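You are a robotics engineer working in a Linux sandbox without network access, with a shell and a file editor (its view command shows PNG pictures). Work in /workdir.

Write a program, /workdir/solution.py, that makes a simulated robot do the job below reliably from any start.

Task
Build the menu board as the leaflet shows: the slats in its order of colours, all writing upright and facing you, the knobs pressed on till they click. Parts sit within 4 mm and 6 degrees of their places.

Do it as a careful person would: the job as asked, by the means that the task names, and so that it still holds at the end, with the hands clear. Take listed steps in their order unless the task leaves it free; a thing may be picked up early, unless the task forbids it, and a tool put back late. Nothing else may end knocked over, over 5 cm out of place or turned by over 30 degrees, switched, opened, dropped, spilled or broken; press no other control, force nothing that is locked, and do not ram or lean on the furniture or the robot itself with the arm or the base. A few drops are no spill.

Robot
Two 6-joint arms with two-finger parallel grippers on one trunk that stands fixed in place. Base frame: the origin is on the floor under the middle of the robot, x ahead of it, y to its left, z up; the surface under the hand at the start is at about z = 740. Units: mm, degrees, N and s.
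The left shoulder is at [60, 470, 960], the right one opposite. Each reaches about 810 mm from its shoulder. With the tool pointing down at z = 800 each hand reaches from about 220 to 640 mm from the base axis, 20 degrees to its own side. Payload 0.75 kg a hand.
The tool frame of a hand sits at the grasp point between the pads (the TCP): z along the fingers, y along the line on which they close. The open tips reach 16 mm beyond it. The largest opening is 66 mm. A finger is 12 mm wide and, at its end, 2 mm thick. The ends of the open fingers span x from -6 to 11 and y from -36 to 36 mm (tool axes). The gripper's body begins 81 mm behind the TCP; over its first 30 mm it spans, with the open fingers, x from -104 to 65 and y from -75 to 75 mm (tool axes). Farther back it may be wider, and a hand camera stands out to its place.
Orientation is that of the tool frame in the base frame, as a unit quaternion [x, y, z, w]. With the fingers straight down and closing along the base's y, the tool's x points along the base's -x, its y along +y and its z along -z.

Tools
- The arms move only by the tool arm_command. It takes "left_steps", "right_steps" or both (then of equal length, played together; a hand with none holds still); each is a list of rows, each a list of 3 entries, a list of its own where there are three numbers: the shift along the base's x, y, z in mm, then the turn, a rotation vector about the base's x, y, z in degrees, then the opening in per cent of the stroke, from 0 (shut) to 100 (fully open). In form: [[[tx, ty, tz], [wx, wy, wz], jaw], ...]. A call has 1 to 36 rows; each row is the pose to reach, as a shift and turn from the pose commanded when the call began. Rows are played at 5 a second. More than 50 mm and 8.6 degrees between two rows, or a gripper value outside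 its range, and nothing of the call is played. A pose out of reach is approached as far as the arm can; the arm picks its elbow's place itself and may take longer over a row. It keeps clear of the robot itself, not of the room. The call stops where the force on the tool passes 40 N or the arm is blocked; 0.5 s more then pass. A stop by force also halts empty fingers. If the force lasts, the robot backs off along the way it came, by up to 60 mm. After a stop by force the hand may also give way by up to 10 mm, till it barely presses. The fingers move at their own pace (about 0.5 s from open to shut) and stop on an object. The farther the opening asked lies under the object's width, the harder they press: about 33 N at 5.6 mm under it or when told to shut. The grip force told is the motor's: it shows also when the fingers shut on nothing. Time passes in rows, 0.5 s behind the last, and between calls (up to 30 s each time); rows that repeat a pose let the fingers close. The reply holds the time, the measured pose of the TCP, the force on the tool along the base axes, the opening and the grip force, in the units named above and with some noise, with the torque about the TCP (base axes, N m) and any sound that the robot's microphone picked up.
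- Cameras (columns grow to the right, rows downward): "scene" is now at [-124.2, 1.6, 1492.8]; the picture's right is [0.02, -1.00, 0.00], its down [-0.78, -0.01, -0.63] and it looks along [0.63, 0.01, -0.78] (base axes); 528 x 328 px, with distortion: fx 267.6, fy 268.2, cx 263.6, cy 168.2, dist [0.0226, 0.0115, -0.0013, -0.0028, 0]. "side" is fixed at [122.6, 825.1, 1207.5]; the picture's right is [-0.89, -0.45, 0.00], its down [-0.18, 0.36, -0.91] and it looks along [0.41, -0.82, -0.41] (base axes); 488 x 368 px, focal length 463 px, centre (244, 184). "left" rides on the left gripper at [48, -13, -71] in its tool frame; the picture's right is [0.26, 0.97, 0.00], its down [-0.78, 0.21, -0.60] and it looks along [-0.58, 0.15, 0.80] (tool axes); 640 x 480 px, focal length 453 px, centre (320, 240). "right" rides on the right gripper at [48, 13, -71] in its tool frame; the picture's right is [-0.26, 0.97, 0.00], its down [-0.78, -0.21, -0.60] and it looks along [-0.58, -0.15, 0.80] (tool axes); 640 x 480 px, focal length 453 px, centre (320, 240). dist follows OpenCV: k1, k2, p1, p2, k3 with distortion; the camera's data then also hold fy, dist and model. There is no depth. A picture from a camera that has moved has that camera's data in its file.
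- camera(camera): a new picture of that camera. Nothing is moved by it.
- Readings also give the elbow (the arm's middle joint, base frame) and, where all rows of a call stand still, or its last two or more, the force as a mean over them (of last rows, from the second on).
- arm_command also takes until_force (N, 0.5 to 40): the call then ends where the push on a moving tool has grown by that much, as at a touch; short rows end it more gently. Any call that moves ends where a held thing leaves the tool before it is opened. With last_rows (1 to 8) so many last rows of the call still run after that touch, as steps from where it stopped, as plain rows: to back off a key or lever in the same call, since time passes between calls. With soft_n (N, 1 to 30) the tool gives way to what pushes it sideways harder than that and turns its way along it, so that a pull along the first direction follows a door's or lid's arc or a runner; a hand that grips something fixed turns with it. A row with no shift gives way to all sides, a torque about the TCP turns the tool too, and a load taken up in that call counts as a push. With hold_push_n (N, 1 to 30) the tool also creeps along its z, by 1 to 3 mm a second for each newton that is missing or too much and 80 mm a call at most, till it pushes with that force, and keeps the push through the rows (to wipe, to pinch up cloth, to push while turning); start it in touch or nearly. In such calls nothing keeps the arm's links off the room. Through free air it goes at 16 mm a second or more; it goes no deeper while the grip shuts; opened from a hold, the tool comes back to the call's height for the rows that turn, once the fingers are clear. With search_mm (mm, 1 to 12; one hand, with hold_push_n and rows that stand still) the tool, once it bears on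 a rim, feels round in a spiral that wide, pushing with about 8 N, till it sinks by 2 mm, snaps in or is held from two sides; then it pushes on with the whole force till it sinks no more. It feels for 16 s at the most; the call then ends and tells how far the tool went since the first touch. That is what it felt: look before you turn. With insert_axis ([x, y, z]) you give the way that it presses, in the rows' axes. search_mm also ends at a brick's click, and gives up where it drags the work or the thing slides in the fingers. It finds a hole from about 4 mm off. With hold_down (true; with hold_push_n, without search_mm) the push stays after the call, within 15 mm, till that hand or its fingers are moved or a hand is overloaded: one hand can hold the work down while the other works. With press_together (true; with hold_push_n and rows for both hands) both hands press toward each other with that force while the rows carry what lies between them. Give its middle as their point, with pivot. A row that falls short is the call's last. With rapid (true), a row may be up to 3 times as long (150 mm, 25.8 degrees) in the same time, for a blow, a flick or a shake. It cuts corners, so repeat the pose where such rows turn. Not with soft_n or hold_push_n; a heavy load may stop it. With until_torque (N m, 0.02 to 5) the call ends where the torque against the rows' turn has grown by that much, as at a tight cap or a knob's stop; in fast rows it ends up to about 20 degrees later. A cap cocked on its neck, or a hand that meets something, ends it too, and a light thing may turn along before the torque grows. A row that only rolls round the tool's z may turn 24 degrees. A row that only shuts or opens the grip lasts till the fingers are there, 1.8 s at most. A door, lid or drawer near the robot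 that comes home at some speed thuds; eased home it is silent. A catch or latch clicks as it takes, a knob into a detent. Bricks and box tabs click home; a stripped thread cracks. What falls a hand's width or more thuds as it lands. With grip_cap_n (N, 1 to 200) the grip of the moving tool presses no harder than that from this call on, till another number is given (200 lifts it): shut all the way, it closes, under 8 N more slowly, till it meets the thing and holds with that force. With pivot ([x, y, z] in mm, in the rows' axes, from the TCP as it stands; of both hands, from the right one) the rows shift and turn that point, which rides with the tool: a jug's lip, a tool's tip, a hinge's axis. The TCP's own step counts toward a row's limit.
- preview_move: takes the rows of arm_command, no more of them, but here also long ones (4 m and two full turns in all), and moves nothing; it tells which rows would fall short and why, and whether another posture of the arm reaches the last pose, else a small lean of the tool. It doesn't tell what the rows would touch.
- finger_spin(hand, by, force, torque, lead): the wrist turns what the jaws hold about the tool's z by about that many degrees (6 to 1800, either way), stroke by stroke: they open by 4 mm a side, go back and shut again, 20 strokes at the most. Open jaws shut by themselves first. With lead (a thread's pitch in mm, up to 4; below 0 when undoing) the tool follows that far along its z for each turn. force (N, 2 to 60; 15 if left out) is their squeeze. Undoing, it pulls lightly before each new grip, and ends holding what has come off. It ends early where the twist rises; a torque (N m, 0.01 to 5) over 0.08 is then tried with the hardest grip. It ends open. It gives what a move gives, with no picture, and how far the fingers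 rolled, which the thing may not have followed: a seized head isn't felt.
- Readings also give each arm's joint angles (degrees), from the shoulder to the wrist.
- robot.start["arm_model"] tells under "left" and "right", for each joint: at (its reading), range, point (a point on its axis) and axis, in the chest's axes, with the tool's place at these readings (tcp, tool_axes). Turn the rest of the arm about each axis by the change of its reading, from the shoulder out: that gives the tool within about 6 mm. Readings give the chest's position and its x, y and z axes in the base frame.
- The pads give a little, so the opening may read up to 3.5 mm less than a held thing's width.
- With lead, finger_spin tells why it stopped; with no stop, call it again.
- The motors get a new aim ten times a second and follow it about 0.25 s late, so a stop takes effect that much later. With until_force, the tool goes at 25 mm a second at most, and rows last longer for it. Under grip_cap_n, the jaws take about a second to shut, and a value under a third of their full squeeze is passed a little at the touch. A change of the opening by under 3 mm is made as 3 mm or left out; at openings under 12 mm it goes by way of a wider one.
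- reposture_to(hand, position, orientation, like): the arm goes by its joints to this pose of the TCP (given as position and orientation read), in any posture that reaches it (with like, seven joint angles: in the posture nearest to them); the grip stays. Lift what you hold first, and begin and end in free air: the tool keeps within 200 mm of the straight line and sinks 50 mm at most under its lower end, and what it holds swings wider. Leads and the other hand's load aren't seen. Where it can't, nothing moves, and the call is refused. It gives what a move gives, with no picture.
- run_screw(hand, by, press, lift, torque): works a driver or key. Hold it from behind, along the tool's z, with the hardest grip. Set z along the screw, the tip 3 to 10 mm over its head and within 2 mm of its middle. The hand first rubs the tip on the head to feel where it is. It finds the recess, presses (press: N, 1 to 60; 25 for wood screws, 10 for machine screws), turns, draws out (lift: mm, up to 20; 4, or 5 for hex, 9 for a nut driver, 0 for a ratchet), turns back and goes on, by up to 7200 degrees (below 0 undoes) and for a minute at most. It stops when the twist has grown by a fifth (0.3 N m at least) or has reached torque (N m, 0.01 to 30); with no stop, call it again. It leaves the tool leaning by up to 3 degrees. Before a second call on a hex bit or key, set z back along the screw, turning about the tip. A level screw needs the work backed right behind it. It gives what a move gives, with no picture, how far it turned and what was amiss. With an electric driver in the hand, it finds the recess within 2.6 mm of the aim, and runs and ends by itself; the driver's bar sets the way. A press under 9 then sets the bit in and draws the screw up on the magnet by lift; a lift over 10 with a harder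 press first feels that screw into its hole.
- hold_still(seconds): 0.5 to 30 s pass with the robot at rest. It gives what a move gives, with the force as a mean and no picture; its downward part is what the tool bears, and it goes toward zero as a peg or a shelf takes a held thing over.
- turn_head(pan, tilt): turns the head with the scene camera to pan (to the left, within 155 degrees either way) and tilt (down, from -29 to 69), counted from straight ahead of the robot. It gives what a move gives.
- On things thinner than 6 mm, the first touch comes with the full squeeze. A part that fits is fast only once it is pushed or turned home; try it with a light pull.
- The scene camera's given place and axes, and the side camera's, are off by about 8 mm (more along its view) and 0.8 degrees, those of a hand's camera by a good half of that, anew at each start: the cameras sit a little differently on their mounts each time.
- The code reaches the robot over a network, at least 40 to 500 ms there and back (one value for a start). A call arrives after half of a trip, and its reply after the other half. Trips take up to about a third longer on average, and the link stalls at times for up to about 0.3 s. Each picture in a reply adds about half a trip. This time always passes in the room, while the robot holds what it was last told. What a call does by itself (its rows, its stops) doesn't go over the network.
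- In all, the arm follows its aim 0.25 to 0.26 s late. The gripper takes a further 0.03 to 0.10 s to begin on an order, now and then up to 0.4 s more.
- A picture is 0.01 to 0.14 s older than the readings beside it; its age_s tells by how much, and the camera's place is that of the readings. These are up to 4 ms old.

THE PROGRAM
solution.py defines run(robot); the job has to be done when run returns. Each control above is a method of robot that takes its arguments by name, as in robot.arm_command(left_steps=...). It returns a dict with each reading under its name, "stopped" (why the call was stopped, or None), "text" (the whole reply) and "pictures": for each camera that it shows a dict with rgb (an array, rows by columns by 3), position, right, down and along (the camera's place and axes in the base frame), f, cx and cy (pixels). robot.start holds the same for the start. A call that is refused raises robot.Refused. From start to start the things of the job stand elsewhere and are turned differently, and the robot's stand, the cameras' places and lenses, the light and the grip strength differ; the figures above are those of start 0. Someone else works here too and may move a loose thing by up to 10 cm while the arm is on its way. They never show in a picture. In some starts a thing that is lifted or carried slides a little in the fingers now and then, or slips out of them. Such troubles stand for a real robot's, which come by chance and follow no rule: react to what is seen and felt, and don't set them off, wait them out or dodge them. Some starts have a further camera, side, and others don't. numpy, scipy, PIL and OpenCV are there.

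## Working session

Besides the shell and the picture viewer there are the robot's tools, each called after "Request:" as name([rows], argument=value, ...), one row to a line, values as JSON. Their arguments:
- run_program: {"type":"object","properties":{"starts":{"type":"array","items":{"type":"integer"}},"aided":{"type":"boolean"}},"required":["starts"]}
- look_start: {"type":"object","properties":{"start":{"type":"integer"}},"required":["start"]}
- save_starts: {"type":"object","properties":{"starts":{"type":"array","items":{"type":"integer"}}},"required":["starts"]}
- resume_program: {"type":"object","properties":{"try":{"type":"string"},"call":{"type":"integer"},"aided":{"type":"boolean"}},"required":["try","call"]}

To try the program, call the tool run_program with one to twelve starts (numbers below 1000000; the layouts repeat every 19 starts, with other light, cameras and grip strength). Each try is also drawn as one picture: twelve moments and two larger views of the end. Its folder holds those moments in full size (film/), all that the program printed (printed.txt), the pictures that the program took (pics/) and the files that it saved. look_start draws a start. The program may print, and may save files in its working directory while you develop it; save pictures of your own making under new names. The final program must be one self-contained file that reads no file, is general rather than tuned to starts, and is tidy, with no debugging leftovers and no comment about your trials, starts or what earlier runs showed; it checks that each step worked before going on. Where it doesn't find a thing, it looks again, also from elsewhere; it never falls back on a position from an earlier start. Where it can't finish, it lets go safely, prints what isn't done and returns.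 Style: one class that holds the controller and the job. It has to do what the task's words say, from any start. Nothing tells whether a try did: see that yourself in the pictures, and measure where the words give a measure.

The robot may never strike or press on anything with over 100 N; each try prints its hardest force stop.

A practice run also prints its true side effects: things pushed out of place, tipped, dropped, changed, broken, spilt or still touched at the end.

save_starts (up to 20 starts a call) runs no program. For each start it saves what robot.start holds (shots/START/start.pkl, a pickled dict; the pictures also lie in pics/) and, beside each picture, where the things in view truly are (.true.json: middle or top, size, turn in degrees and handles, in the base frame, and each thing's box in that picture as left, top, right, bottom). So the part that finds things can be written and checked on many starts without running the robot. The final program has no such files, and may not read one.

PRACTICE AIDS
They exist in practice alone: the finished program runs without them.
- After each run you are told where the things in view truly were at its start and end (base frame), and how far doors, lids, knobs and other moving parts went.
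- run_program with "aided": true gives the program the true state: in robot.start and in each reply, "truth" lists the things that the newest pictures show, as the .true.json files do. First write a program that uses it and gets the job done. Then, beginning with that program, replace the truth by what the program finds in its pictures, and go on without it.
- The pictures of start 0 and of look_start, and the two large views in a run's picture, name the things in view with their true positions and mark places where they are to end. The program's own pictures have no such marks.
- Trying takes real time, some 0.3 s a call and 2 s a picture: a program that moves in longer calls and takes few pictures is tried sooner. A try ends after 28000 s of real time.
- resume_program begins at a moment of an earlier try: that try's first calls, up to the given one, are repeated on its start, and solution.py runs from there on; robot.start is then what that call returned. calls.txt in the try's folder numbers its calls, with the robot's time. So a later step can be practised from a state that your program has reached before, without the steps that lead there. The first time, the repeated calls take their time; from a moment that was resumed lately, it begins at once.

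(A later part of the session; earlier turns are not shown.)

```bash
cd /workdir && grep -h "CLOSE.*foot" runs/05[0-5]_*/log.txt | awk '{print}' | cut -c1-140 | sort -k3,3 -k6,6n | head -90; cat dev/ov.py
```

```text
   CLOSE 116 left foot gap 0.0 width 19.3 tips [140.73  -2.59  21.72] skew 0 f [-10.8, 7.5, 20.4]
   CLOSE 217 left foot gap 0.0 width 19.3 tips [-137.11    5.65   21.6 ] skew 0 f [-7.3, 5.1, 13.7]
   CLOSE 233 left foot gap 0.0 width 19.3 tips [-134.46    4.23   20.86] skew 0 f [-6.4, 4.2, 13.0]
   CLOSE 131 left foot gap 19.2 width 19.3 tips [-139.84   -0.08    6.28] skew 0 f [1.1, -0.7, 4.7]
   CLOSE 172 left foot gap 19.2 width 19.3 tips [-140.74    0.86    5.79] skew 0 f [1.7, 0.6, 4.9]
   CLOSE 205 left foot gap 19.2 width 19.3 tips [-137.95    3.5    20.66] skew 0 f [-6.4, 4.6, 15.9]
   CLOSE 97 left foot gap 19.2 width 19.3 tips [-140.18   -0.97    6.5 ] skew 0 f [-2.0, 1.4, 3.5]
   CLOSE 133 left foot gap 19.3 width 19.3 tips [141.3   -3.68  11.79] skew 0 f [-5.4, 6.0, 6.4]
   CLOSE 198 left foot gap 19.3 width 19.3 tips [-140.31    0.41    6.09] skew 0 f [-1.7, 2.6, 3.8]
   CLOSE 204 left foot gap 19.3 width 19.3 tips [-140.4    -0.76    6.63] skew 0 f [-0.3, -0.6, 4.9]
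   CLOSE 250 left foot gap 19.3 width 19.3 tips [-138.9    -0.44    5.91] skew 0 f [-3.0, 0.9, 4.0]
   CLOSE 69 left foot gap 19.3 width 19.3 tips [-140.03   -0.78    5.73] skew 0 f [0.0, -1.7, 6.3]
   CLOSE 76 left foot gap 19.3 width 19.3 tips [-139.78   -0.34    7.73] skew 0 f [-0.9, -0.5, 4.9]
   CLOSE 139 left foot gap 19.4 width 19.3 tips [-140.08   -0.69    6.22] skew 0 f [0.0, 0.8, 5.2]
   CLOSE 142 left foot gap 19.4 width 19.3 tips [140.48   0.21   6.24] skew 0 f [1.8, 0.9, 5.2]
   CLOSE 167 left foot gap 19.4 width 19.3 tips [140.97  -0.42   4.5 ] skew 0 f [-2.0, 4.5, 3.6]
   CLOSE 216 left foot gap 19.4 width 19.3 tips [-141.04   -0.89    6.78] skew 0 f [0.8, 0.4, 4.9]
   CLOSE 92 left foot gap 19.4 width 19.3 tips [-139.92   -0.34    6.34] skew 0 f [2.0, -2.3, 6.4]
   CLOSE 97 left foot gap 21.0 width 21.5 tips [-139.97    1.03    6.52] skew -13 f [-6.9, 4.4, 2.6]
   CLOSE 150 left foot gap 21.3 width 21.5 tips [-139.61    0.85    4.88] skew -13 f [1.8, -1.5, 7.9]
   CLOSE 96 left foot gap 26.9 width 19.3 tips [138.36   0.03  35.43] skew 0 f [0.2, -1.0, 2.2]
   CLOSE 114 right foot gap 19.2 width 19.3 tips [140.73  -1.45   4.59] skew 0 f [-3.1, -2.9, 4.7]
   CLOSE 115 right foot gap 19.2 width 19.3 tips [-140.08   -0.6     6.84] skew 0 f [1.2, 1.9, 7.9]
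   CLOSE 116 right foot gap 19.2 width 19.3 tips [-140.51    1.26    5.33] skew 0 f [-0.8, 0.5, 3.2]
   CLOSE 122 right foot gap 19.2 width 19.3 tips [140.05   1.8    8.61] skew 0 f [-3.5, -1.9, 3.8]
   CLOSE 123 right foot gap 19.2 width 19.3 tips [140.12   1.17   6.31] skew 0 f [-6.6, -4.5, 1.2]
   CLOSE 140 right foot gap 19.2 width 19.3 tips [-139.12   -1.08    7.73] skew 0 f [-2.4, -1.6, 2.1]
   CLOSE 144 right foot gap 19.2 width 19.3 tips [138.    -1.66   7.27] skew 0 f [-1.8, -1.6, 3.9]
   CLOSE 146 right foot gap 19.2 width 19.3 tips [139.83  -0.15   6.12] skew 0 f [-6.6, -4.2, 2.2]
   CLOSE 146 right foot gap 19.2 width 19.3 tips [141.05   0.37   6.09] skew 0 f [-5.7, -3.2, 1.1]
   CLOSE 153 right foot gap 19.2 width 19.3 tips [139.97  -0.53   4.26] skew 0 f [-7.5, -5.4, 2.0]
   CLOSE 154 right foot gap 19.2 width 19.3 tips [140.5    0.88   7.79] skew 0 f [-3.9, -2.6, 3.9]
   CLOSE 159 right foot gap 19.2 width 19.3 tips [140.85   0.47   6.34] skew 0 f [1.5, 2.1, 5.3]
   CLOSE 163 right foot gap 19.2 width 19.3 tips [140.14   0.07   5.4 ] skew 0 f [-2.2, 0.2, 3.8]
   CLOSE 182 right foot gap 19.2 width 19.3 tips [140.67  -0.15   6.32] skew 0 f [2.6, 1.4, 6.5]
   CLOSE 192 right foot gap 19.2 width 19.3 tips [141.27  -0.16   6.87] skew 0 f [-4.0, -4.5, 3.2]
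   CLOSE 73 right foot gap 19.2 width 19.3 tips [140.13  -0.41   5.95] skew 0 f [-2.6, -2.0, 3.8]
   CLOSE 96 right foot gap 19.2 width 19.3 tips [-140.74   -0.44    5.73] skew 0 f [0.0, -0.6, 4.4]
   CLOSE 122 right foot gap 19.3 width 19.3 tips [138.56  -0.74   9.97] skew 0 f [0.9, 3.1, 8.2]
   CLOSE 138 right foot gap 19.3 width 19.3 tips [140.53   0.51   5.24] skew 0 f [-3.3, -3.9, 1.4]
   CLOSE 156 right foot gap 19.3 width 19.3 tips [138.83  -1.11  10.43] skew 0 f [-1.7, -1.4, 11.0]
   CLOSE 166 right foot gap 19.3 width 19.3 tips [140.58  -1.21   6.62] skew 0 f [-1.2, -1.4, 6.6]
   CLOSE 175 right foot gap 19.3 width 19.3 tips [141.02   0.5   10.43] skew 0 f [-4.5, -4.7, 11.4]
   CLOSE 194 right foot gap 19.3 width 19.3 tips [140.89   0.06   5.76] skew 0 f [-0.6, -3.1, 2.0]
   CLOSE 95 right foot gap 19.3 width 19.3 tips [140.58  -0.12   5.96] skew 0 f [-0.8, -0.6, 3.7]
   CLOSE 96 right foot gap 19.3 width 19.3 tips [142.34  -1.25   4.07] skew 0 f [-1.5, 0.3, 5.6]
   CLOSE 115 right foot gap 19.4 width 19.3 tips [-140.32    0.24    8.02] skew 0 f [-0.4, 1.6, 8.7]
   CLOSE 168 right foot gap 19.4 width 19.3 tips [141.12   1.59   7.08] skew 0 f [0.6, -0.8, 4.5]
   CLOSE 193 right foot gap 19.4 width 19.3 tips [141.91   0.71   5.16] skew 0 f [-1.8, -3.9, 6.1]
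   CLOSE 77 right foot gap 21.1 width 21.5 tips [140.14  -0.61   5.56] skew 13 f [-1.8, -1.5, 4.3]
   CLOSE 110 right foot gap 21.2 width 21.5 tips [140.51   0.1    6.13] skew 13 f [1.1, 0.2, 6.3]
   CLOSE 69 right foot gap 21.2 width 21.5 tips [139.67  -0.04   5.69] skew 13 f [2.3, 0.5, 5.9]
   CLOSE 120 right foot gap 21.3 width 21.5 tips [139.28   0.51   5.33] skew 13 f [-1.9, 1.1, 4.8]
   CLOSE 95 right foot gap 21.3 width 21.5 tips [-139.94    0.      4.6 ] skew -13 f [-0.4, 1.2, 3.7]
   CLOSE 121 right foot gap 21.6 width 21.5 tips [-139.94    1.17    3.97] skew -13 f [2.2, 0.2, 2.1]
   CLOSE 164 right foot gap 21.8 width 21.5 tips [-140.2     1.42    3.19] skew -13 f [-1.2, -0.5, 4.8]
   CLOSE 115 right foot gap 27.0 width 21.5 tips [140.31   3.34  67.29] skew 13 f [-8.4, -4.8, 1.0]
import cv2,numpy as np,glob,sys
run,a,b=sys.argv[1],int(sys.argv[2]),int(sys.argv[3])
fs=[f for f in sorted(glob.glob('/workdir/runs/%s/v[0-9]*.jpg'%run)) if a<=int(f[-8:-4])<=b][:9]
ims=[]
for f in fs:
    im=cv2.resize(cv2.imread(f),(600,450));cv2.putText(im,f[-9:],(5,18),0,.6,(0,255,255),2);ims.append(im)
ims+=[np.zeros_like(ims[0])]*(-len(ims)%3)
cv2.imwrite(sys.argv[4],np.vstack([np.hstack(ims[i:i+3]) for i in range(0,len(ims),3)]))
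```

```bash
cd /workdir && grep -l "CLOSE 205 left foot" runs/*/log.txt; python3 - <<'E'
import cv2,numpy as np
fs=['0110','0113','0130','0211','0214','0227','0230','0244','0247']
ims=[]
for f in fs:
    im=cv2.imread('/workdir/runs/055_start93/v%s.jpg'%f);cv2.putText(im,f,(5,18),0,.6,(0,255,255),2);ims.append(im)
cv2.imwrite('dev/a.png',np.vstack([np.hstack(ims[i:i+3]) for i in range(0,9,3)]))
E
cat src/b_est.py
```

```text
runs/051_start73/log.txt
class MenuBoard:
    """The controller and the job."""

    def __init__(self, robot):
        self.robot = robot
        self.reading, self.heard = robot.start, ""
        self.x, self.P = np.zeros(0), np.zeros((0, 0))
        self.things, self.greys = [], {"scene": [], "left": [], "right": []}
        self.random = np.random.default_rng(0)
        self.scene = self.node("scene", None, np.eye(4), spread((6, 6, 12), 0.8))
        self.left, self.right = self.hands = [self.make_hand(name) for name in ("left", "right")]
        self.make_things()
        self.order = self.front = None
        self.fitted, self.pressed, self.setbacks = [], {}, 0
        self.shifted, self.tried = collections.Counter(), collections.defaultdict(list)

    # ------------------------------------------------------------ estimates

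    def node(self, kind, parent, pose, sigma, **more):
        """A frame that rides on `parent`, with its own errors among the filter's unknowns."""
        n = len(self.x)
        self.x, self.P = np.pad(self.x, (0, len(sigma))), np.pad(self.P, (0, len(sigma)))
        node = Record(kind=kind, parent=parent, pose=pose, slot=slice(n, len(self.x)), **more)
        self.loosen(node, sigma)
        return node

    def make_hand(self, name):
        shoulder = np.add(self.reading["chest position"], self.reading["arm_model"][name]["point"][1])
        hand = Record(name=name, shoulder=frame(shoulder), side=1 if name == "right" else -1, load=None, plan=None, visited=[], jaw=100.0)
        hand.base = self.node("base", None, hand.shoulder, spread(5, (0.5, 0.5, 0.1)))
        joint_errors = np.r_[np.array([1.2, 1.2, 1.5, 3, 3, 3, 0.1, 2, 2, 4, 4, 1]) * DEG, 1.5, 1.5]
        hand.arm = self.node("arm", hand.base, None, joint_errors, hand=hand)
        hand.tool = self.node("tool", hand.arm, np.eye(4), self.WANDER, solids=[], hand=hand)
        mount = inv(self.read_pose(hand)) @ camera_frame(self.reading["pictures"][name])
        hand.camera = self.node("camera", hand.tool, mount, spread((4.5, 4.5, 7), 0.5))
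        hand.command, hand.way = self.read_pose(hand), np.zeros(6)
        hand.drag = np.array([[0, -0.3, -0.5, 0, 0, 0], [0.25, 0.6, 0.45, 0.12, 0.1, 0.3], [0, -1, -0.3, -0.5, -0.5, 0]]).T * DEG
        hand.drag_doubt = np.array([np.diag(np.square([0.6, 0.12, 1.0]))] * 6)
        hand.q, hand.gap = self.read_joints(hand), self.reading[name + "_finger_gap"]
        return hand

    WANDER = spread(0.6, 0.13)

    def loosen(self, node, sigma, about=None):
        """Adds doubt along and about the node's own axes, or those of the frame `about` in the room."""
        A = np.diag(sigma) if about is None else adjoint(inv(self.where(node)) @ about) * sigma
        self.P[node.slot, node.slot] += A @ A.T

    def attach(self, thing, parent, pose, sigma):
        """From now on the thing rides on `parent` (None: the room) at `pose`."""
        thing.parent, thing.pose = parent, pose
        self.x[thing.slot] = self.P[thing.slot] = self.P[:, thing.slot] = 0
        self.loosen(thing, sigma)

    def turn_round(self, thing, flip):
        """The thing is taken to be turned by `flip`, a half turn about one of its own axes or none."""
        signs, slot = np.tile(np.diag(flip)[:3].round(), 2), thing.slot
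        thing.pose = thing.pose @ flip
        self.x[slot] *= signs
        self.P[slot] *= signs[:, None]
        self.P[:, slot] *= signs

    def add(self, kind, parent, pose, sigma, paint=None):
        return self.node(kind, parent, pose, sigma, solids=shape(kind, paint), paint=paint, sure=False, fallen=False, read=True)

    def locate(self, node, x):
        """The node's frame in the room, and its twist per unknown."""
        if node is None:
            return np.eye(4), np.zeros((6, len(x)))
        T, J = self.locate(node.parent, x)
        error = x[node.slot]
        if node.kind == "arm":
            q = node.hand.q[None]
            levers = weight_levers(q + error[:6])[0]
            tool, points, axes = (value[0] for value in forward(q + error[:6] + error[6:12] * levers, error[12:]))
            twists = np.c_[np.cross(points, axes), axes]
            lengths = np.c_[np.diff(points[1:4], axis=0) / FOREARM, np.zeros((2, 3))]
            J[:, node.slot] = adjoint(T) @ np.vstack([twists, twists * levers[:, None], lengths]).T
            return T @ tool, J
        T = T @ node.pose
        J[:, node.slot] = adjoint(T @ frame(error[:3]))
        return T @ frame(error[:3], rot(error[3:])), J

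    def where(self, node):
        return self.locate(node, self.x)[0]

    def read_pose(self, hand):
        return frame(self.reading[hand.name + "_position"], Rotation.from_quat(self.reading[hand.name + "_orientation"]).as_matrix())

    def read_joints(self, hand):
        return inverse(inv(hand.shoulder) @ self.read_pose(hand)[None])[0]

    def moved_to(self, hand, q):
        """Takes new joint readings. What the arm's model leaves unexplained fades with the way gone."""
        keep = np.exp(-0.02 - np.linalg.norm((q - hand.q) / (np.array([15, 15, 15, 40, 40, 40]) * DEG)))
        slot = hand.tool.slot
        self.x[slot] *= keep
        self.P[slot] *= keep
        self.P[:, slot] *= keep
        self.loosen(hand.tool, self.WANDER * np.sqrt(1 - keep ** 2))
        hand.q = q

    # ------------------------------------------------------------ seeing

    def picture(self, hand=None):
        """A new picture from a hand's camera or, with no hand, from the head's."""
        name = hand.name if hand else "scene"
        if hand:
            self.take_reading(self.robot.hold_still(seconds=0.5))
            hand.tool.solids = finger_shapes(hand.gap)
        data = self.robot.camera(camera=name)["pictures"][name]
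        if not hand:
            self.scene.pose = camera_frame(data)
        camera = hand.camera if hand else self.scene
        view = Record(hand=hand, camera=camera, T=self.where(camera), size=data["rgb"].shape[1::-1], rgb=data["rgb"].astype(np.float32),
                      f=np.array([data["f"], data.get("fy", data["f"])]), centre=np.array([data["cx"], data["cy"]]) - 0.5, dist=data.get("dist"),
                      spacing=6 if hand else 2.5, fingers=[hand.tool] if hand else [], matched={}, slid=set())
        self.greys[name].append(colour_cast(view))
        view.maps = paint_maps(view.rgb, np.median([grey for grey in self.greys[name] if np.isfinite(grey).all()] or [(0, 0)], axis=0))
        return view

    def expected_edges(self, view, things, x):
        """The outline points that these things should show, each in its thing's frame."""
        view.T = self.locate(view.camera, x)[0]
        everything = self.things + view.fingers
        frames = [self.locate(thing, x)[0] for thing in everything]
        placed = [(body, T) for thing, T in zip(everything, frames) for body in thing.solids]
        owners = np.array([k for k, thing in enumerate(everything) for _ in thing.solids], int)
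        wanted = np.array([things.index(thing) if thing in things else -1 for thing in everything], int)
        edges = outline(view, placed, view.spacing)
        owner = owners[edges.solid]
        edges.owner = wanted[owner]
        edges.local = np.einsum("nj,nji->ni", edges.points - np.array(frames)[owner, :3, 3], np.array(frames)[owner, :3, :3])
        return some(edges, (edges.owner >= 0) & ~self.hidden_by_robot(view, edges.points))

    def hidden_by_robot(self, view, points, beyond=150):
        balls = [self.arm_balls(hand, hand.q[None])[0] for hand in self.hands if hand is not view.hand]
        eye = view.T[:3, 3]
        stand = cast(eye, points - eye, [(self.STAND, np.eye(4))])[0] < 1
        return stand | behind_balls(eye, points, np.vstack(balls) + (0, 0, 0, 2.5), beyond)

    def predict(self, view, things, edges, x):
        """The outline points' pixels, and how they move per unknown, (n, 2, unknowns)."""
        view.T, camera = self.locate(view.camera, x)
        px, motion = np.zeros((len(edges.owner), 2)), np.zeros((len(edges.owner), 2, len(x)))
        for k in np.unique(edges.owner):
            T, J = self.locate(things[k], x)
            points = apply(T, edges.local[edges.owner == k])
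            px[edges.owner == k], motion[edges.owner == k] = project(view, points)[0], pixel_motion(view, points) @ (J - camera)
        return px, motion

    def line_up(self, view, things, edges):
        """A first guess for the unknowns: the best contrast on a grid along the three most doubtful directions."""
        edges = some(edges, slice(None, None, len(edges.owner) // 120 + 1))
        px, motion = self.predict(view, things, edges, self.x)
        A = np.einsum("ni,nij->nj", edges.normal, motion)
        power, modes = np.linalg.eigh(A @ self.P @ A.T)
        directions = self.P @ A.T @ modes[:, -3:] / np.sqrt(np.maximum(power[-3:], 1e-9))
        pixels = np.sqrt(np.maximum(power[-3:], 0) / len(A))
        step = max(view.spacing / 2, np.prod(6 * pixels + 1) ** (1 / 3) / 32)
        trials = np.array(list(itertools.product(*(np.linspace(-3, 3, 2 * int(3 * p / step) + 1) * (3 * p > step) for p in pixels))))
        trials = trials[(trials ** 2).sum(1) < 14]
        moved = px.astype(np.float32) + (trials @ (motion @ directions).reshape(-1, 3).T).reshape(len(trials), -1, 2).astype(np.float32)
        score = contrast(view, edges, moved, 1.2 * step).mean(1) - 0.004 * (trials ** 2).sum(1)
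        return self.x + directions @ trials[score.argmax()]

    def match(self, view, things):
        """Fits the things' outlines to the picture, and learns from those that then lie on their edges."""
        edges = self.expected_edges(view, things, self.x)
        if len(edges.owner) < 10:
            return
        x, trusted = self.line_up(view, things, edges), np.ones(len(things), bool)
        for stage, reach in enumerate((12, 9, 6, 4, 3, 3, 3)):
            if stage in (0, 3):
                edges = self.expected_edges(view, things, x)
                if len(edges.owner) < 10:
                    return
            px, motion = self.predict(view, things, edges, x)
            A = np.einsum("ni,nij->nj", edges.normal, motion)
            noise = np.hypot(0.4, 0.15 * view.f[0] / edges.depth)
            reach = max(3, reach * view.spacing / 6)
            offset = edge_offsets(view, edges, px, np.minimum(reach, 3 + 3 * np.sqrt(((A @ self.P) * A).sum(1))))
            count = np.bincount(edges.owner, minlength=len(things))
            if stage == 5:
                hit = np.abs(offset) < 0.3 + 2 * noise
                along = motion[np.arange(len(A)), :, np.array([thing.slot.start for thing in things])[edges.owner]]
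                ends = np.abs((along * edges.normal).sum(1)) > 0.6 * np.linalg.norm(along, axis=1)
                good, slid = np.bincount(edges.owner, hit, len(things)), np.bincount(edges.owner, ends * (0.3 - hit), len(things)) > 2
                trusted = (good >= 10) & (good >= 0.6 * count) & ~slid  # a thing moved along itself still fits with its long edges
                view.slid = view.slid.difference(things).union(itertools.compress(things, slid))
                view.matched.update({thing: (good[k], count[k], trusted[k]) for k, thing in enumerate(things)})
            use = ~np.isnan(offset) & trusted[edges.owner]
            A, share, scale = A[use], np.minimum(1, 30 / count[edges.owner[use]]), np.maximum(noise[use], (reach - 2) / 3)
            target = offset[use] + A @ (x - self.x)
            for _ in range(3):
                weight = share / scale ** 2 / (1 + ((target - A @ (x - self.x)) / (1.5 * scale)) ** 2)
                P = np.linalg.solve(np.eye(len(x)) + self.P @ (A.T * weight) @ A, self.P)
                x = self.x + P @ (A.T @ (weight * target))
        self.x, self.P = x, (P + P.T) / 2
        view.T = self.where(view.camera)

    def saw(self, view, thing):
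        return view.matched.get(thing, (0, 0, False))[2]

    def refutes(self, view, thing):
        """Whether the thing should show plainly in the view, and doesn't."""
        return view.matched.get(thing, (0, 0))[1] > 25 and not self.saw(view, thing)

    def study(self, view):
        """Matches all things in the picture together, then singly those that didn't fit."""
        if self.things:
            self.match(view, self.things)
        for thing in self.things:
            if view.matched.get(thing, (0, 11))[1] > 10 and not self.saw(view, thing):
                self.match(view, [thing])
        return view
```

View /workdir/dev/a.png

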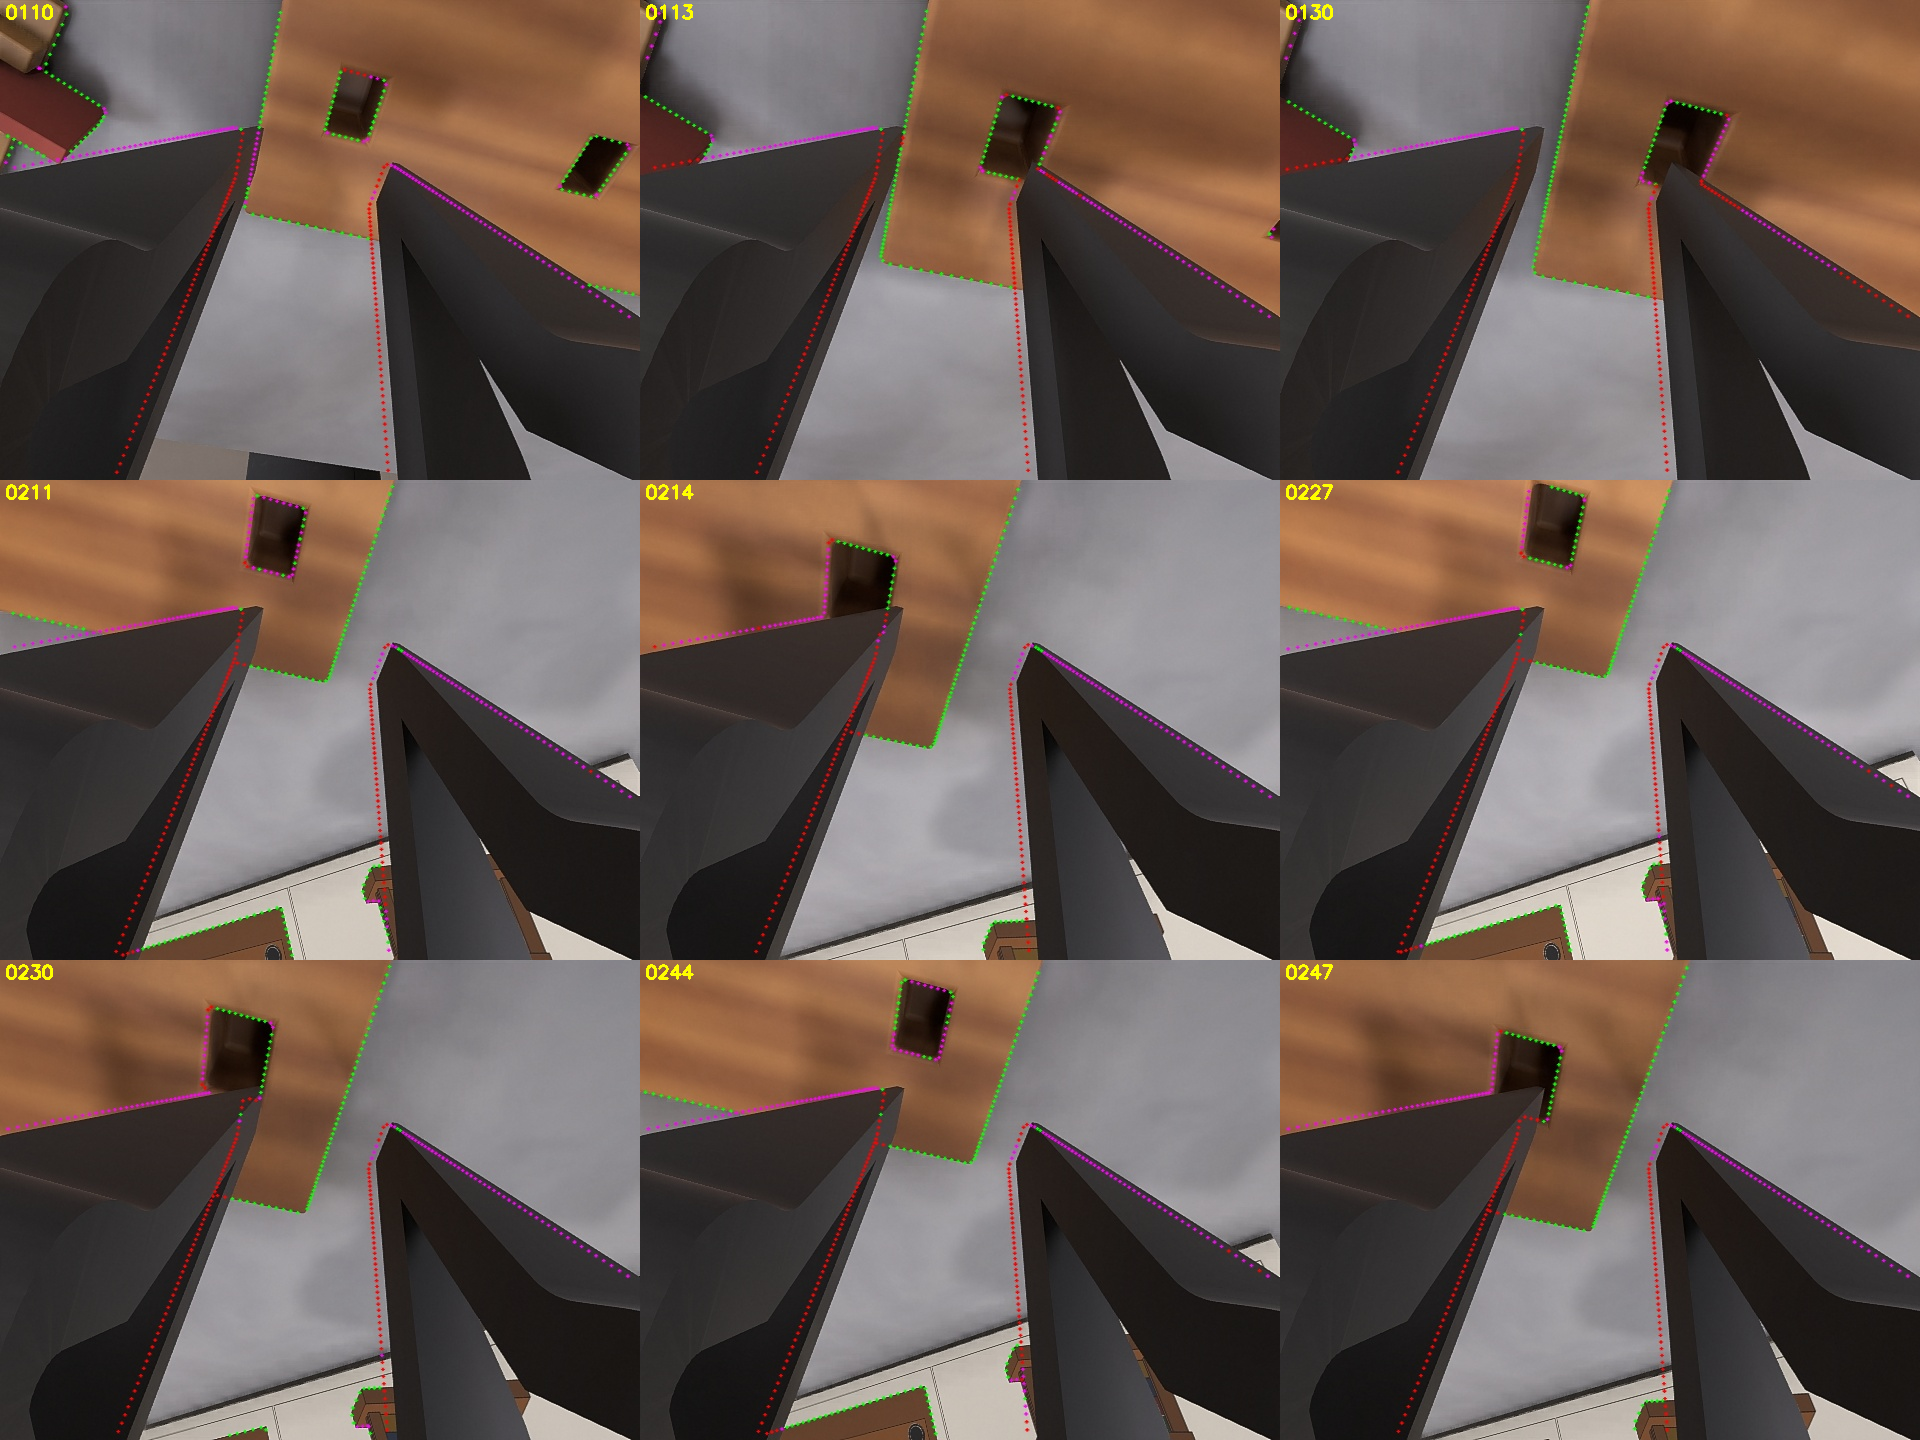

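```bash
cd /workdir && cat src/c_find.py; sed -n 200,290p src/a_geo.py
```

```text
    # ------------------------------------------------------------ finding

    def make_things(self):
        """Everything that the job needs. A thing joins self.things when it has been found."""
        def loose(kind):
            return self.add(kind, None, frame(TABLE * Z) @ turn(Z, -np.pi / 2) @ standing(kind), spread(0, 0), TINTED)
        self.leaflet, self.foot, self.rail = (loose(kind) for kind in ("leaflet", "foot", "rail"))
        self.knobs = [loose("knob") for _ in HOLES]
        self.racks = {kind: loose(kind + " rack") for kind in ("dish", "post", "price")}
        self.posts = [self.add("post", self.racks["post"], frame((0, y, 99)), spread((1, 1, 0.1), (0.3, 0.3, 1.5))) for y in (-80, 0, 80)]
        self.slats = [self.add(kind, self.racks[kind], frame((0, y, 21)), spread((2, 0.7, 0.2), (0.7, 0.1, 0.5)), TINTED)
                      for kind in ("dish", "price") for y in SLOTS]
        self.parts = [*self.posts, *self.slats, self.rail, *self.knobs]
        self.unsearched = np.ones(len(self.PATCHES))

    def wanted(self):
        """The things on the table that the rest of the job needs."""
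        racks = [rack for rack in self.racks.values() if len(self.group(rack)) > 1]
        return [self.leaflet] * (not self.order) + [thing for thing in (*racks, self.foot, *self.parts) if thing.parent is None]

    def group(self, thing):
        """The thing and what it holds."""
        return [thing] + [part for part in self.parts if part.parent is thing]

    def forget(self, thing):
        for member in self.group(thing):
            self.things.remove(member)
            member.sure = False

    def placed(self, things):
        return [(body, T) for thing, T in zip(things, map(self.where, things)) for body in thing.solids]

    def shown(self, view, points, reach=1.0, beyond=150):
        """Which points lie in the picture with nothing before them."""
        eye, shown = view.T[:3, 3], in_picture(view, *project(view, points))
        shown[shown] = cast(eye, points[shown] - eye, self.placed(self.things + view.fingers))[0] > reach
        shown[shown] = ~self.hidden_by_robot(view, points[shown], beyond)
        return shown

    def find(self, thing, view, spots):
        """Searches the picture for a thing that stands on one of these spots."""
        group, rest, small = self.group(thing), standing(thing.kind), thing.kind == "knob"
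        placed = [(body, rest @ inv(self.where(thing)) @ T) for body, T in self.placed(group)]
        spots = spots[self.shown(view, spots + rest[:3, 3])]
        if len(spots):
            widened = cv2.dilate(view.maps[DARK if small else TINTED], np.ones((3 if small else int(3 * view.spacing),) * 2))
            paint = pixels_at(view, widened, spots + rest[:3, 3])
            spots = spots[paint - (np.quantile(paint, 0.3) if small else 0) > 0.6]
        if not len(spots):
            return False
        swing = {"knob": 0, "leaflet": 30, "foot": 90, "rail": 90}.get(thing.kind, 60)
        turns = heading(self.where(thing)) + np.arange(-swing, swing + 1, 6) * DEG
        scores, guesses = scan(view, placed, spots, turns, 6), [(0, None)]
        for _ in range(7):
            i, k = np.unravel_index(scores.argmax(), scores.shape)
            near, fine = spots[i] + grid(range(-8, 9, 2), range(-8, 9, 2), 0), turns[k] + np.arange(-4.5, -4 if small else 5, 1.5) * DEG
            score = scan(view, placed, near, fine, 2.5)
            T = frame(near[score.max(1).argmax()], rot(fine[score.max(0).argmax()] * Z))
            if self.shown(view, apply(T @ rest, [0 * Z]), 1.01).all():
                guesses.append((score.max(), T))
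            scores[np.linalg.norm(spots - spots[i], axis=1) < 25] = -1
        score, T = max(guesses, key=lambda guess: guess[0])
        print("GUESS", thing.kind, np.sort(np.round([g[0] for g in guesses], 2))[::-1][:4], score and T[:2, 3], score and round(heading(T) / DEG))
        if score < (0.88 if small else 0.35 if thing is self.foot and self.fitted else 0.55):
            return False
        self.attach(thing, None, T @ rest, spread(0, 0))
        self.loosen(thing, spread((60, 60, 0.1), (0.05, 0.05, 0.1 if small else 12)), T)
        if thing is self.leaflet:
            self.loosen(thing, spread((0, 0, 3), (2, 0.3, 0)))
        self.things += group
        edges = self.expected_edges(view, group, self.x)
        A = np.einsum("ni,nij->nj", edges.normal, self.predict(view, group, edges, self.x)[1])
        self.P = np.linalg.solve(np.eye(len(self.x)) + self.P @ A.T @ A * (view.spacing * len(A) + 1) ** -1 * 8, self.P)
        return True

    def tell_ends(self, thing, view):
        """Turns the estimate of the foot or the rail round if its middle hole shows on the other side."""
        T, top = self.where(thing), STANDS[thing.kind] + 0.1
        spots = [apply(T, grid((x - 2, x, x + 2), (-2, 0, 2), top)) for x in (HOLES[1], -HOLES[1])]
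        if self.saw(view, thing) and self.shown(view, np.vstack(spots), 0.995).all():
            here, there = (pixels_at(view, view.maps[DARK], points).mean() for points in spots)
            if there > here + 0.4:
                self.turn_round(thing, turn(Z, np.pi))
            return abs(there - here) > 0.4
        return False

    def colours_at(self, view, patches):
        """The slats' four colours in the order that best explains four patches of points, and its lead over the next best."""
        strength = np.array([pixels_at(view, view.maps, points).sum(1) / max(len(points), 5) for points in patches])
        second, best = sorted((strength[range(4), order].sum(), order) for order in itertools.permutations(COLOURS))[-2:]
        return best[1], best[0] - second[0]

    def tell_colours(self, rack, view):
        slats = self.group(rack)[1:]
        patches = [apply(self.where(slat), np.linspace(-0.9, 0.9, 15)[:, None] * slat.solids[0].half * X + 14 * Z) for slat in slats]
        order, lead = self.colours_at(view, [points[self.shown(view, points, 0.97)] for points in patches])
        print("COLOURS", order, round(lead, 2))
        for thing, paint in zip([rack] + slats, (WOOD, *order)) if lead > 0.8 else ():
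            thing.paint, thing.solids = paint, shape(thing.kind, paint)
        return lead > 0.8

    def read_leaflet(self, view):
        bands = [apply(self.where(self.leaflet), band) for band in BANDS]
        order, lead = self.colours_at(view, [points[self.shown(view, points, 0.98)] for points in bands])
        print("ORDER", order, round(lead, 2))
        self.order = order if lead > 0.7 else None
        return lead > 0.7

    def confirm(self, thing, view):
        """Whether a hand's picture bears a find out, and shows what else has to be known of it."""
        if thing.kind == "post rack":
            for member in self.group(thing):
                member.sure = member.sure or self.saw(view, member)
            return all(member.sure for member in self.group(thing)[1:])
        if thing in self.posts:
            return self.tell_attitude(thing, view)
        if not self.saw(view, thing):
            return False
        if thing is self.leaflet:
            return self.read_leaflet(view)
        if thing.kind in ("foot", "rail") and len(self.group(thing)) == 1:
            return self.tell_ends(thing, view)
        if thing in self.slats:
            return self.read_slat(thing, view) is not None
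        return thing.kind not in ("dish rack", "price rack") or thing.paint == WOOD or self.tell_colours(thing, view)

    def landmarks(self, thing):
        """The points of a thing that a good view shows."""
        if thing is self.leaflet:
            return apply(self.where(thing), [*BANDS[0][::5], *BANDS[3][::5], (-90, -1, 0), (0, -1, 0), (90, -1, 0)])
        points = corners_of(thing.solids)[slice(None) if thing.fallen else slice(1, None, 2)]
        return apply(self.where(thing), np.vstack([points, [(x, 0, points[0, 2]) for x in (-45, 45)]]) if thing.kind in ("foot", "rail") else points)

    def view_of(self, points, distance, hands=None, margin=25, low=40, facing=0 * Z):
        """Brings a free hand's camera to where it sees the points, and studies its picture. Unless the hand is named, the other one parks."""
        for hand in hands or sorted(self.hands, key=lambda hand: (bool(hand.load), np.linalg.norm(hand.shoulder[:3, 3] - points.mean(0)))):
            if not hands:
                self.park(self.other(hand))
            for q in itertools.chain.from_iterable(self.viewpoints(hand, points, distance * k, margin, low, facing)[:2] for k in (1, 1.4, 1.9)):
                try:
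                    path = self.route(hand, q, margin)
                except Failed:
                    continue
                self.follow(hand, path[(len(path) - 1) % 3::3])
                hand.visited.append(q)
                view = self.picture(hand)
                if len(hand.visited) < 3:
                    self.match(view, view.fingers)
                return self.study(view)
        return self.study(self.picture())

    def take_in(self, view):
        """Looks in a picture for all that is missing, and confirms earlier finds."""
        for thing in self.wanted():
            if thing not in self.things and not thing.fallen and self.find(thing, view, self.SPOTS) and view.hand:
                self.match(view, self.group(thing))
            if thing in self.things and view.hand and not thing.sure:
                thing.sure = self.confirm(thing, view)
        self.unsearched[self.shown(view, self.PATCHES)] *= 0.05 if view.hand else 0.2

    SPOTS, PATCHES = grid(range(170, 880, 6), range(-590, 560, 6)), grid(range(200, 720, 20), range(-560, 520, 20), TABLE + 13)

    def take_stock(self):
        """Looks on, from elsewhere each time, till every loose thing has been found and confirmed; a lost one first near where it was."""
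        misses = collections.Counter()
        for _ in range(30):
            doubtful = next((thing for thing in self.wanted() if thing in self.things and not thing.sure), None)
            fallen = next((thing for thing in self.wanted() if thing not in self.things and thing.fallen), None)
            if doubtful:
                view = self.view_of(self.landmarks(doubtful), 170 if doubtful.kind == "knob" else 280)
                self.take_in(view)
                misses[doubtful] += 1
                if not doubtful.sure and misses[doubtful] % (1 if doubtful.kind == "knob" else 3) == 0:
                    self.forget(doubtful)
                    self.take_in(view)
            elif fallen:
                self.find_fallen(fallen)
            elif all(thing.sure for thing in self.wanted()):
                return
            else:
                near = cdist(self.PATCHES, self.PATCHES) < 110
                likely = cdist(self.PATCHES, [self.where(thing)[:3, 3] for thing in self.wanted() if not thing.sure]).min(1) < 120
                weight = self.unsearched * (self.room_at(self.PATCHES, self.things) > 8) * np.where(likely, 300, 1)
                chosen = near[(near @ weight).argmax()]
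                self.unsearched[chosen] *= 0.6
                self.take_in(self.view_of(self.PATCHES[chosen & (weight >= weight[chosen].mean())], 300, low=55))
        raise Failed("not found: " + ", ".join(thing.kind for thing in self.wanted() if not thing.sure))

    def review(self):
        """Checks from the head that things are still where they were, and finds those that aren't."""
        view = self.look()
        for thing in self.wanted():
            good, count, _ = np.sum([view.matched.get(member, (0, 0, 0)) for member in self.group(thing)], axis=0)
            if thing in self.things and count > (5 if thing in self.knobs else 20) and good < 0.3 * count:
                print("   GONE", thing.kind, good, count)
                self.forget(thing)
        self.unsearched[:] = 1
        self.take_in(view)
        self.take_stock()

    def survey(self):
        """Finds everything from the head, then views it with each hand from several sides, which also calibrates the arms."""
        for hand in self.hands:
            self.take_command(hand)
            self.match(self.picture(hand), [hand.tool])
        for hand in self.hands:
            self.park(hand)
        self.take_in(self.picture())
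        for hand in self.hands:
            self.park(self.other(hand))
            for k in range(6):
                large = [thing for thing in (*self.racks.values(), self.foot, self.rail) if thing in self.things]
                large.sort(key=lambda thing: hand.side * self.where(thing)[1, 3])
                points = self.landmarks(large[k % min(len(large), 3)]) if large else self.PATCHES[self.PATCHES[:, 1] * hand.side < 0]
                self.take_in(self.view_of(points, 350 if k < 2 else 260, [hand], 30, 55 if k < 2 else 45))
        self.take_stock()
        for kind in ("price", "dish"):
            self.note_writing(self.group(self.racks[kind])[1:])
        self.front = min(apply(self.where(thing), corners_of(thing.solids))[:, 0].min() for thing in self.things)  # the table reaches at least this near
    return np.array([frame(point, rot(a * DEG * Z) @ rot((180 + lean) * DEG * Y)) for a in turns for lean in leans])


def pokes(point):
    """Tool frames that touch a point from above with the fingers shut, and for each the corner of the fingertips that does."""
    pads = fan(point, range(0, 360, 15), range(-40, 41, 10))
    corners = np.c_[TIPS[0] - 5 * np.sign(pads[:, 2, 0].round(3)), np.tile(TIPS[1:], (len(pads), 1))]
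    return pads @ frame(-corners), corners


def holds(kind, flat):
    """Ways to hold a thing that is upright or lies flat: the frames between the pads in its own frame, a cost for each, and the width held."""
    if kind == "post":
        pads = np.vstack([fan((0, 0, z), (0, 90, 180, 270), range(-60 - 70 * flat, 61 + 70 * flat, 10)) for z in (26, 32) + (44, -10, -50) * flat])
        return pads, 20 * np.abs(pads[:, 0, 1]) + 2 * np.abs(pads[:, 2, 3] - 26).clip(0, 15), 24
    if kind == "knob":  # leant a little the other way, the camera would look along the knob, whose flank then mirrors the table
        return fan((0, 0, 3), range(0, 360, 15), [*range(-130, 1, 10), *range(70, 131, 10)] if flat else range(-50, 1, 10)), 0, 22
    if kind == "rail":
        pads = np.vstack([fan((x, 0, z), (0, 180), range(-60, 61, 10)) for x in (0, -15, 15) for z in (2, 6)])
        x, _, z = np.moveaxis(apply(inv(pads), [(x, 0, 13) for x in HOLES]), -1, 0)
        blind = (np.abs(np.arctan2(45 - x, 81 + z) - 36 * DEG) > 22 * DEG).all(1)  # no hole in the camera's view
        return pads, 2 * np.abs(pads[:, 0, 3]) + 2 * (pads[:, 2, 3] - 2) + 40 * blind, 28
    if flat:  # by its edges, with the fingertips as deep as its underside
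        places = (0, -10, 10, -20, 20, -45, 45, -68, 68) if kind == "dish" else (0, -7, 7, -14, 14, -25, 25)
        pads = np.vstack([turn(X, side * np.pi / 2) @ fan((x, 0, 0), (0, 180), range(-54, 55, 9)) for side in (-1, 1) for x in places])
        back = 7.5 + (5.3 * np.abs(pads[:, 0, 2]) - 3) / np.abs(pads[:, 1, 2])
        return pads @ frame(-np.outer(back, Z)), 1.5 * np.abs(pads[:, 0, 3]), 32
    pads = np.vstack([fan((x, 0, 10.5), (0, 180), range(-40, 41, 5)) for x in ((0, -20, 20) if kind == "dish" else (0,))])
    return pads, 0.2 * np.abs(pads[:, 0, 3]), 6


def on_table(x, y, yaw, height):
    return frame(np.stack(np.broadcast_arrays(x, y, TABLE + height), -1)) @ turn(Z, yaw)


def footing(T):
    """The x, y and yaw of a thing on the table."""
    return T[0, 3], T[1, 3], heading(T)


def wheeled(pose, end, drive, spin):
    """The foot's x, y and yaw after the held end has moved it as friction allows: along itself, or round a point past its middle."""
    x, y, yaw = pose
    ahead, back = drive - 65 * end, 65 * end
    return x + ahead * np.cos(yaw) + back * np.cos(yaw + spin), y + ahead * np.sin(yaw) + back * np.sin(yaw + spin), yaw + spin


def finger_shapes(gap):
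    """Both fingers in the tool frame: a wedge each, and the bulge at its root."""
    wedge = [(x, y, 17.5) for x in (-1.4, 8.6) for y in (0.05, 1.75)] + [(-21.9, 5.75, -40), (-21.9, 26.9, -40), (24.85, 5.75, -40), (20.15, 26.9, -40)]
    bulge = [(x, y, z) for x, z in ((24, -40), (27, -45), (27, -52), (20, -62), (-24, -62), (-24, -40)) for y in (5.5, 42)]
    return [solid([(x, side * (gap / 2 + y), z) for x, y, z in points], paint)
            for side in (-1, 1) for points, paint in ((wedge, DARK), (bulge, PLAIN))]


def chain(start, end):
    """Overlapping balls (x, y, z, radius) from one ball to another."""
    start, end = np.array(start, float), np.array(end, float)
    length, balls, share = np.linalg.norm((end - start)[:3]), [end], 0.0
    while share < 1:
        balls.append(start + share * (end - start))
        share += max(1.1 * balls[-1][3], 3.5) / length
    return balls


def gripper_balls(gap, side):
    """The gripper with its two cameras, as balls in the tool frame."""
    finger = sum((chain((x, 1.2, 15.5, 1.6), root) for x, root in (
        (0, (-17, 10, -40, 5.5)), (0, (-17, 22, -40, 5.5)), (7.2, (20, 10, -40, 5.5)), (7.2, (16, 22, -40, 5.5)), (3.6, (1.5, 16, -40, 11)))), [])
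    finger = np.array(finger + chain((-14, 15, -51, 12), (16, 15, -51, 12)) + chain((-13, 31, -53, 12), (15, 31, -53, 12))) + (0, gap / 2, 0, 0)
    half = chain((-9, 0, -78, 16), (-9, 60, -78, 16)) + chain((9, 0, -78, 16), (9, 60, -78, 16)) + chain((-82, 7, -106, 23), (-30, 5, -125, 15))
    body = chain((-6, 0, -112, 34), (-6, 0, -200, 38)) + chain((54, 13 * side, -73, 15), (20, 0, -97, 7))
    return np.vstack([np.vstack([finger, half]) * (1, mirror, 1, 1) for mirror in (-1, 1)] + body)


def thing_balls(solids, step=9):
    """Balls along the edges of the box round a thing."""
    lines = [np.linspace(a, b, int(np.abs(a - b).max() / step) + 2) for a, b in itertools.combinations(corners_of(solids), 2) if (a != b).sum() == 1]
    return np.pad(np.unique(np.vstack(lines), axis=0), ((0, 0), (0, 1)), constant_values=1)


def carried(T, balls):
    """The balls, given in the frame(s) T, in the room."""
    centres = apply(T, balls[:, :3])
    return np.concatenate([centres, np.broadcast_to(balls[:, 3:], centres.shape[:-1] + (1,))], -1)


# ---------------------------------------------------------------- pictures

def camera_frame(data):
    return frame(data["position"], Rotation.from_matrix(np.column_stack([data["right"], data["down"], data["along"]])).as_matrix())
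```

```bash
cd /workdir && python3 dev/ov.py 055_start93 0 41 dev/a.png; head -14 runs/055_start93/calls.txt; ls shots | head -50; ls runs/053_start93 runs/053_start93/pics | head
```

```text
1 0.9 s reposture_to
2 1.9 s hold_still
3 2.0 s camera
4 3.0 s reposture_to
5 4.1 s hold_still
6 4.1 s camera
7 7.7 s arm_command
8 10.4 s arm_command
9 10.5 s camera
10 20.9 s arm_command
11 22.0 s hold_still
12 22.1 s camera
13 25.7 s arm_command
14 26.8 s hold_still
0
1
10
11
12
13
14
15
16
17
18
2
3
4
5
6
7
73
76
78
79
8
9
90
runs/053_start93:
calls.txt
film.png
printed.txt
solution.pyls: cannot access 'runs/053_start93/pics': No such file or directory
```

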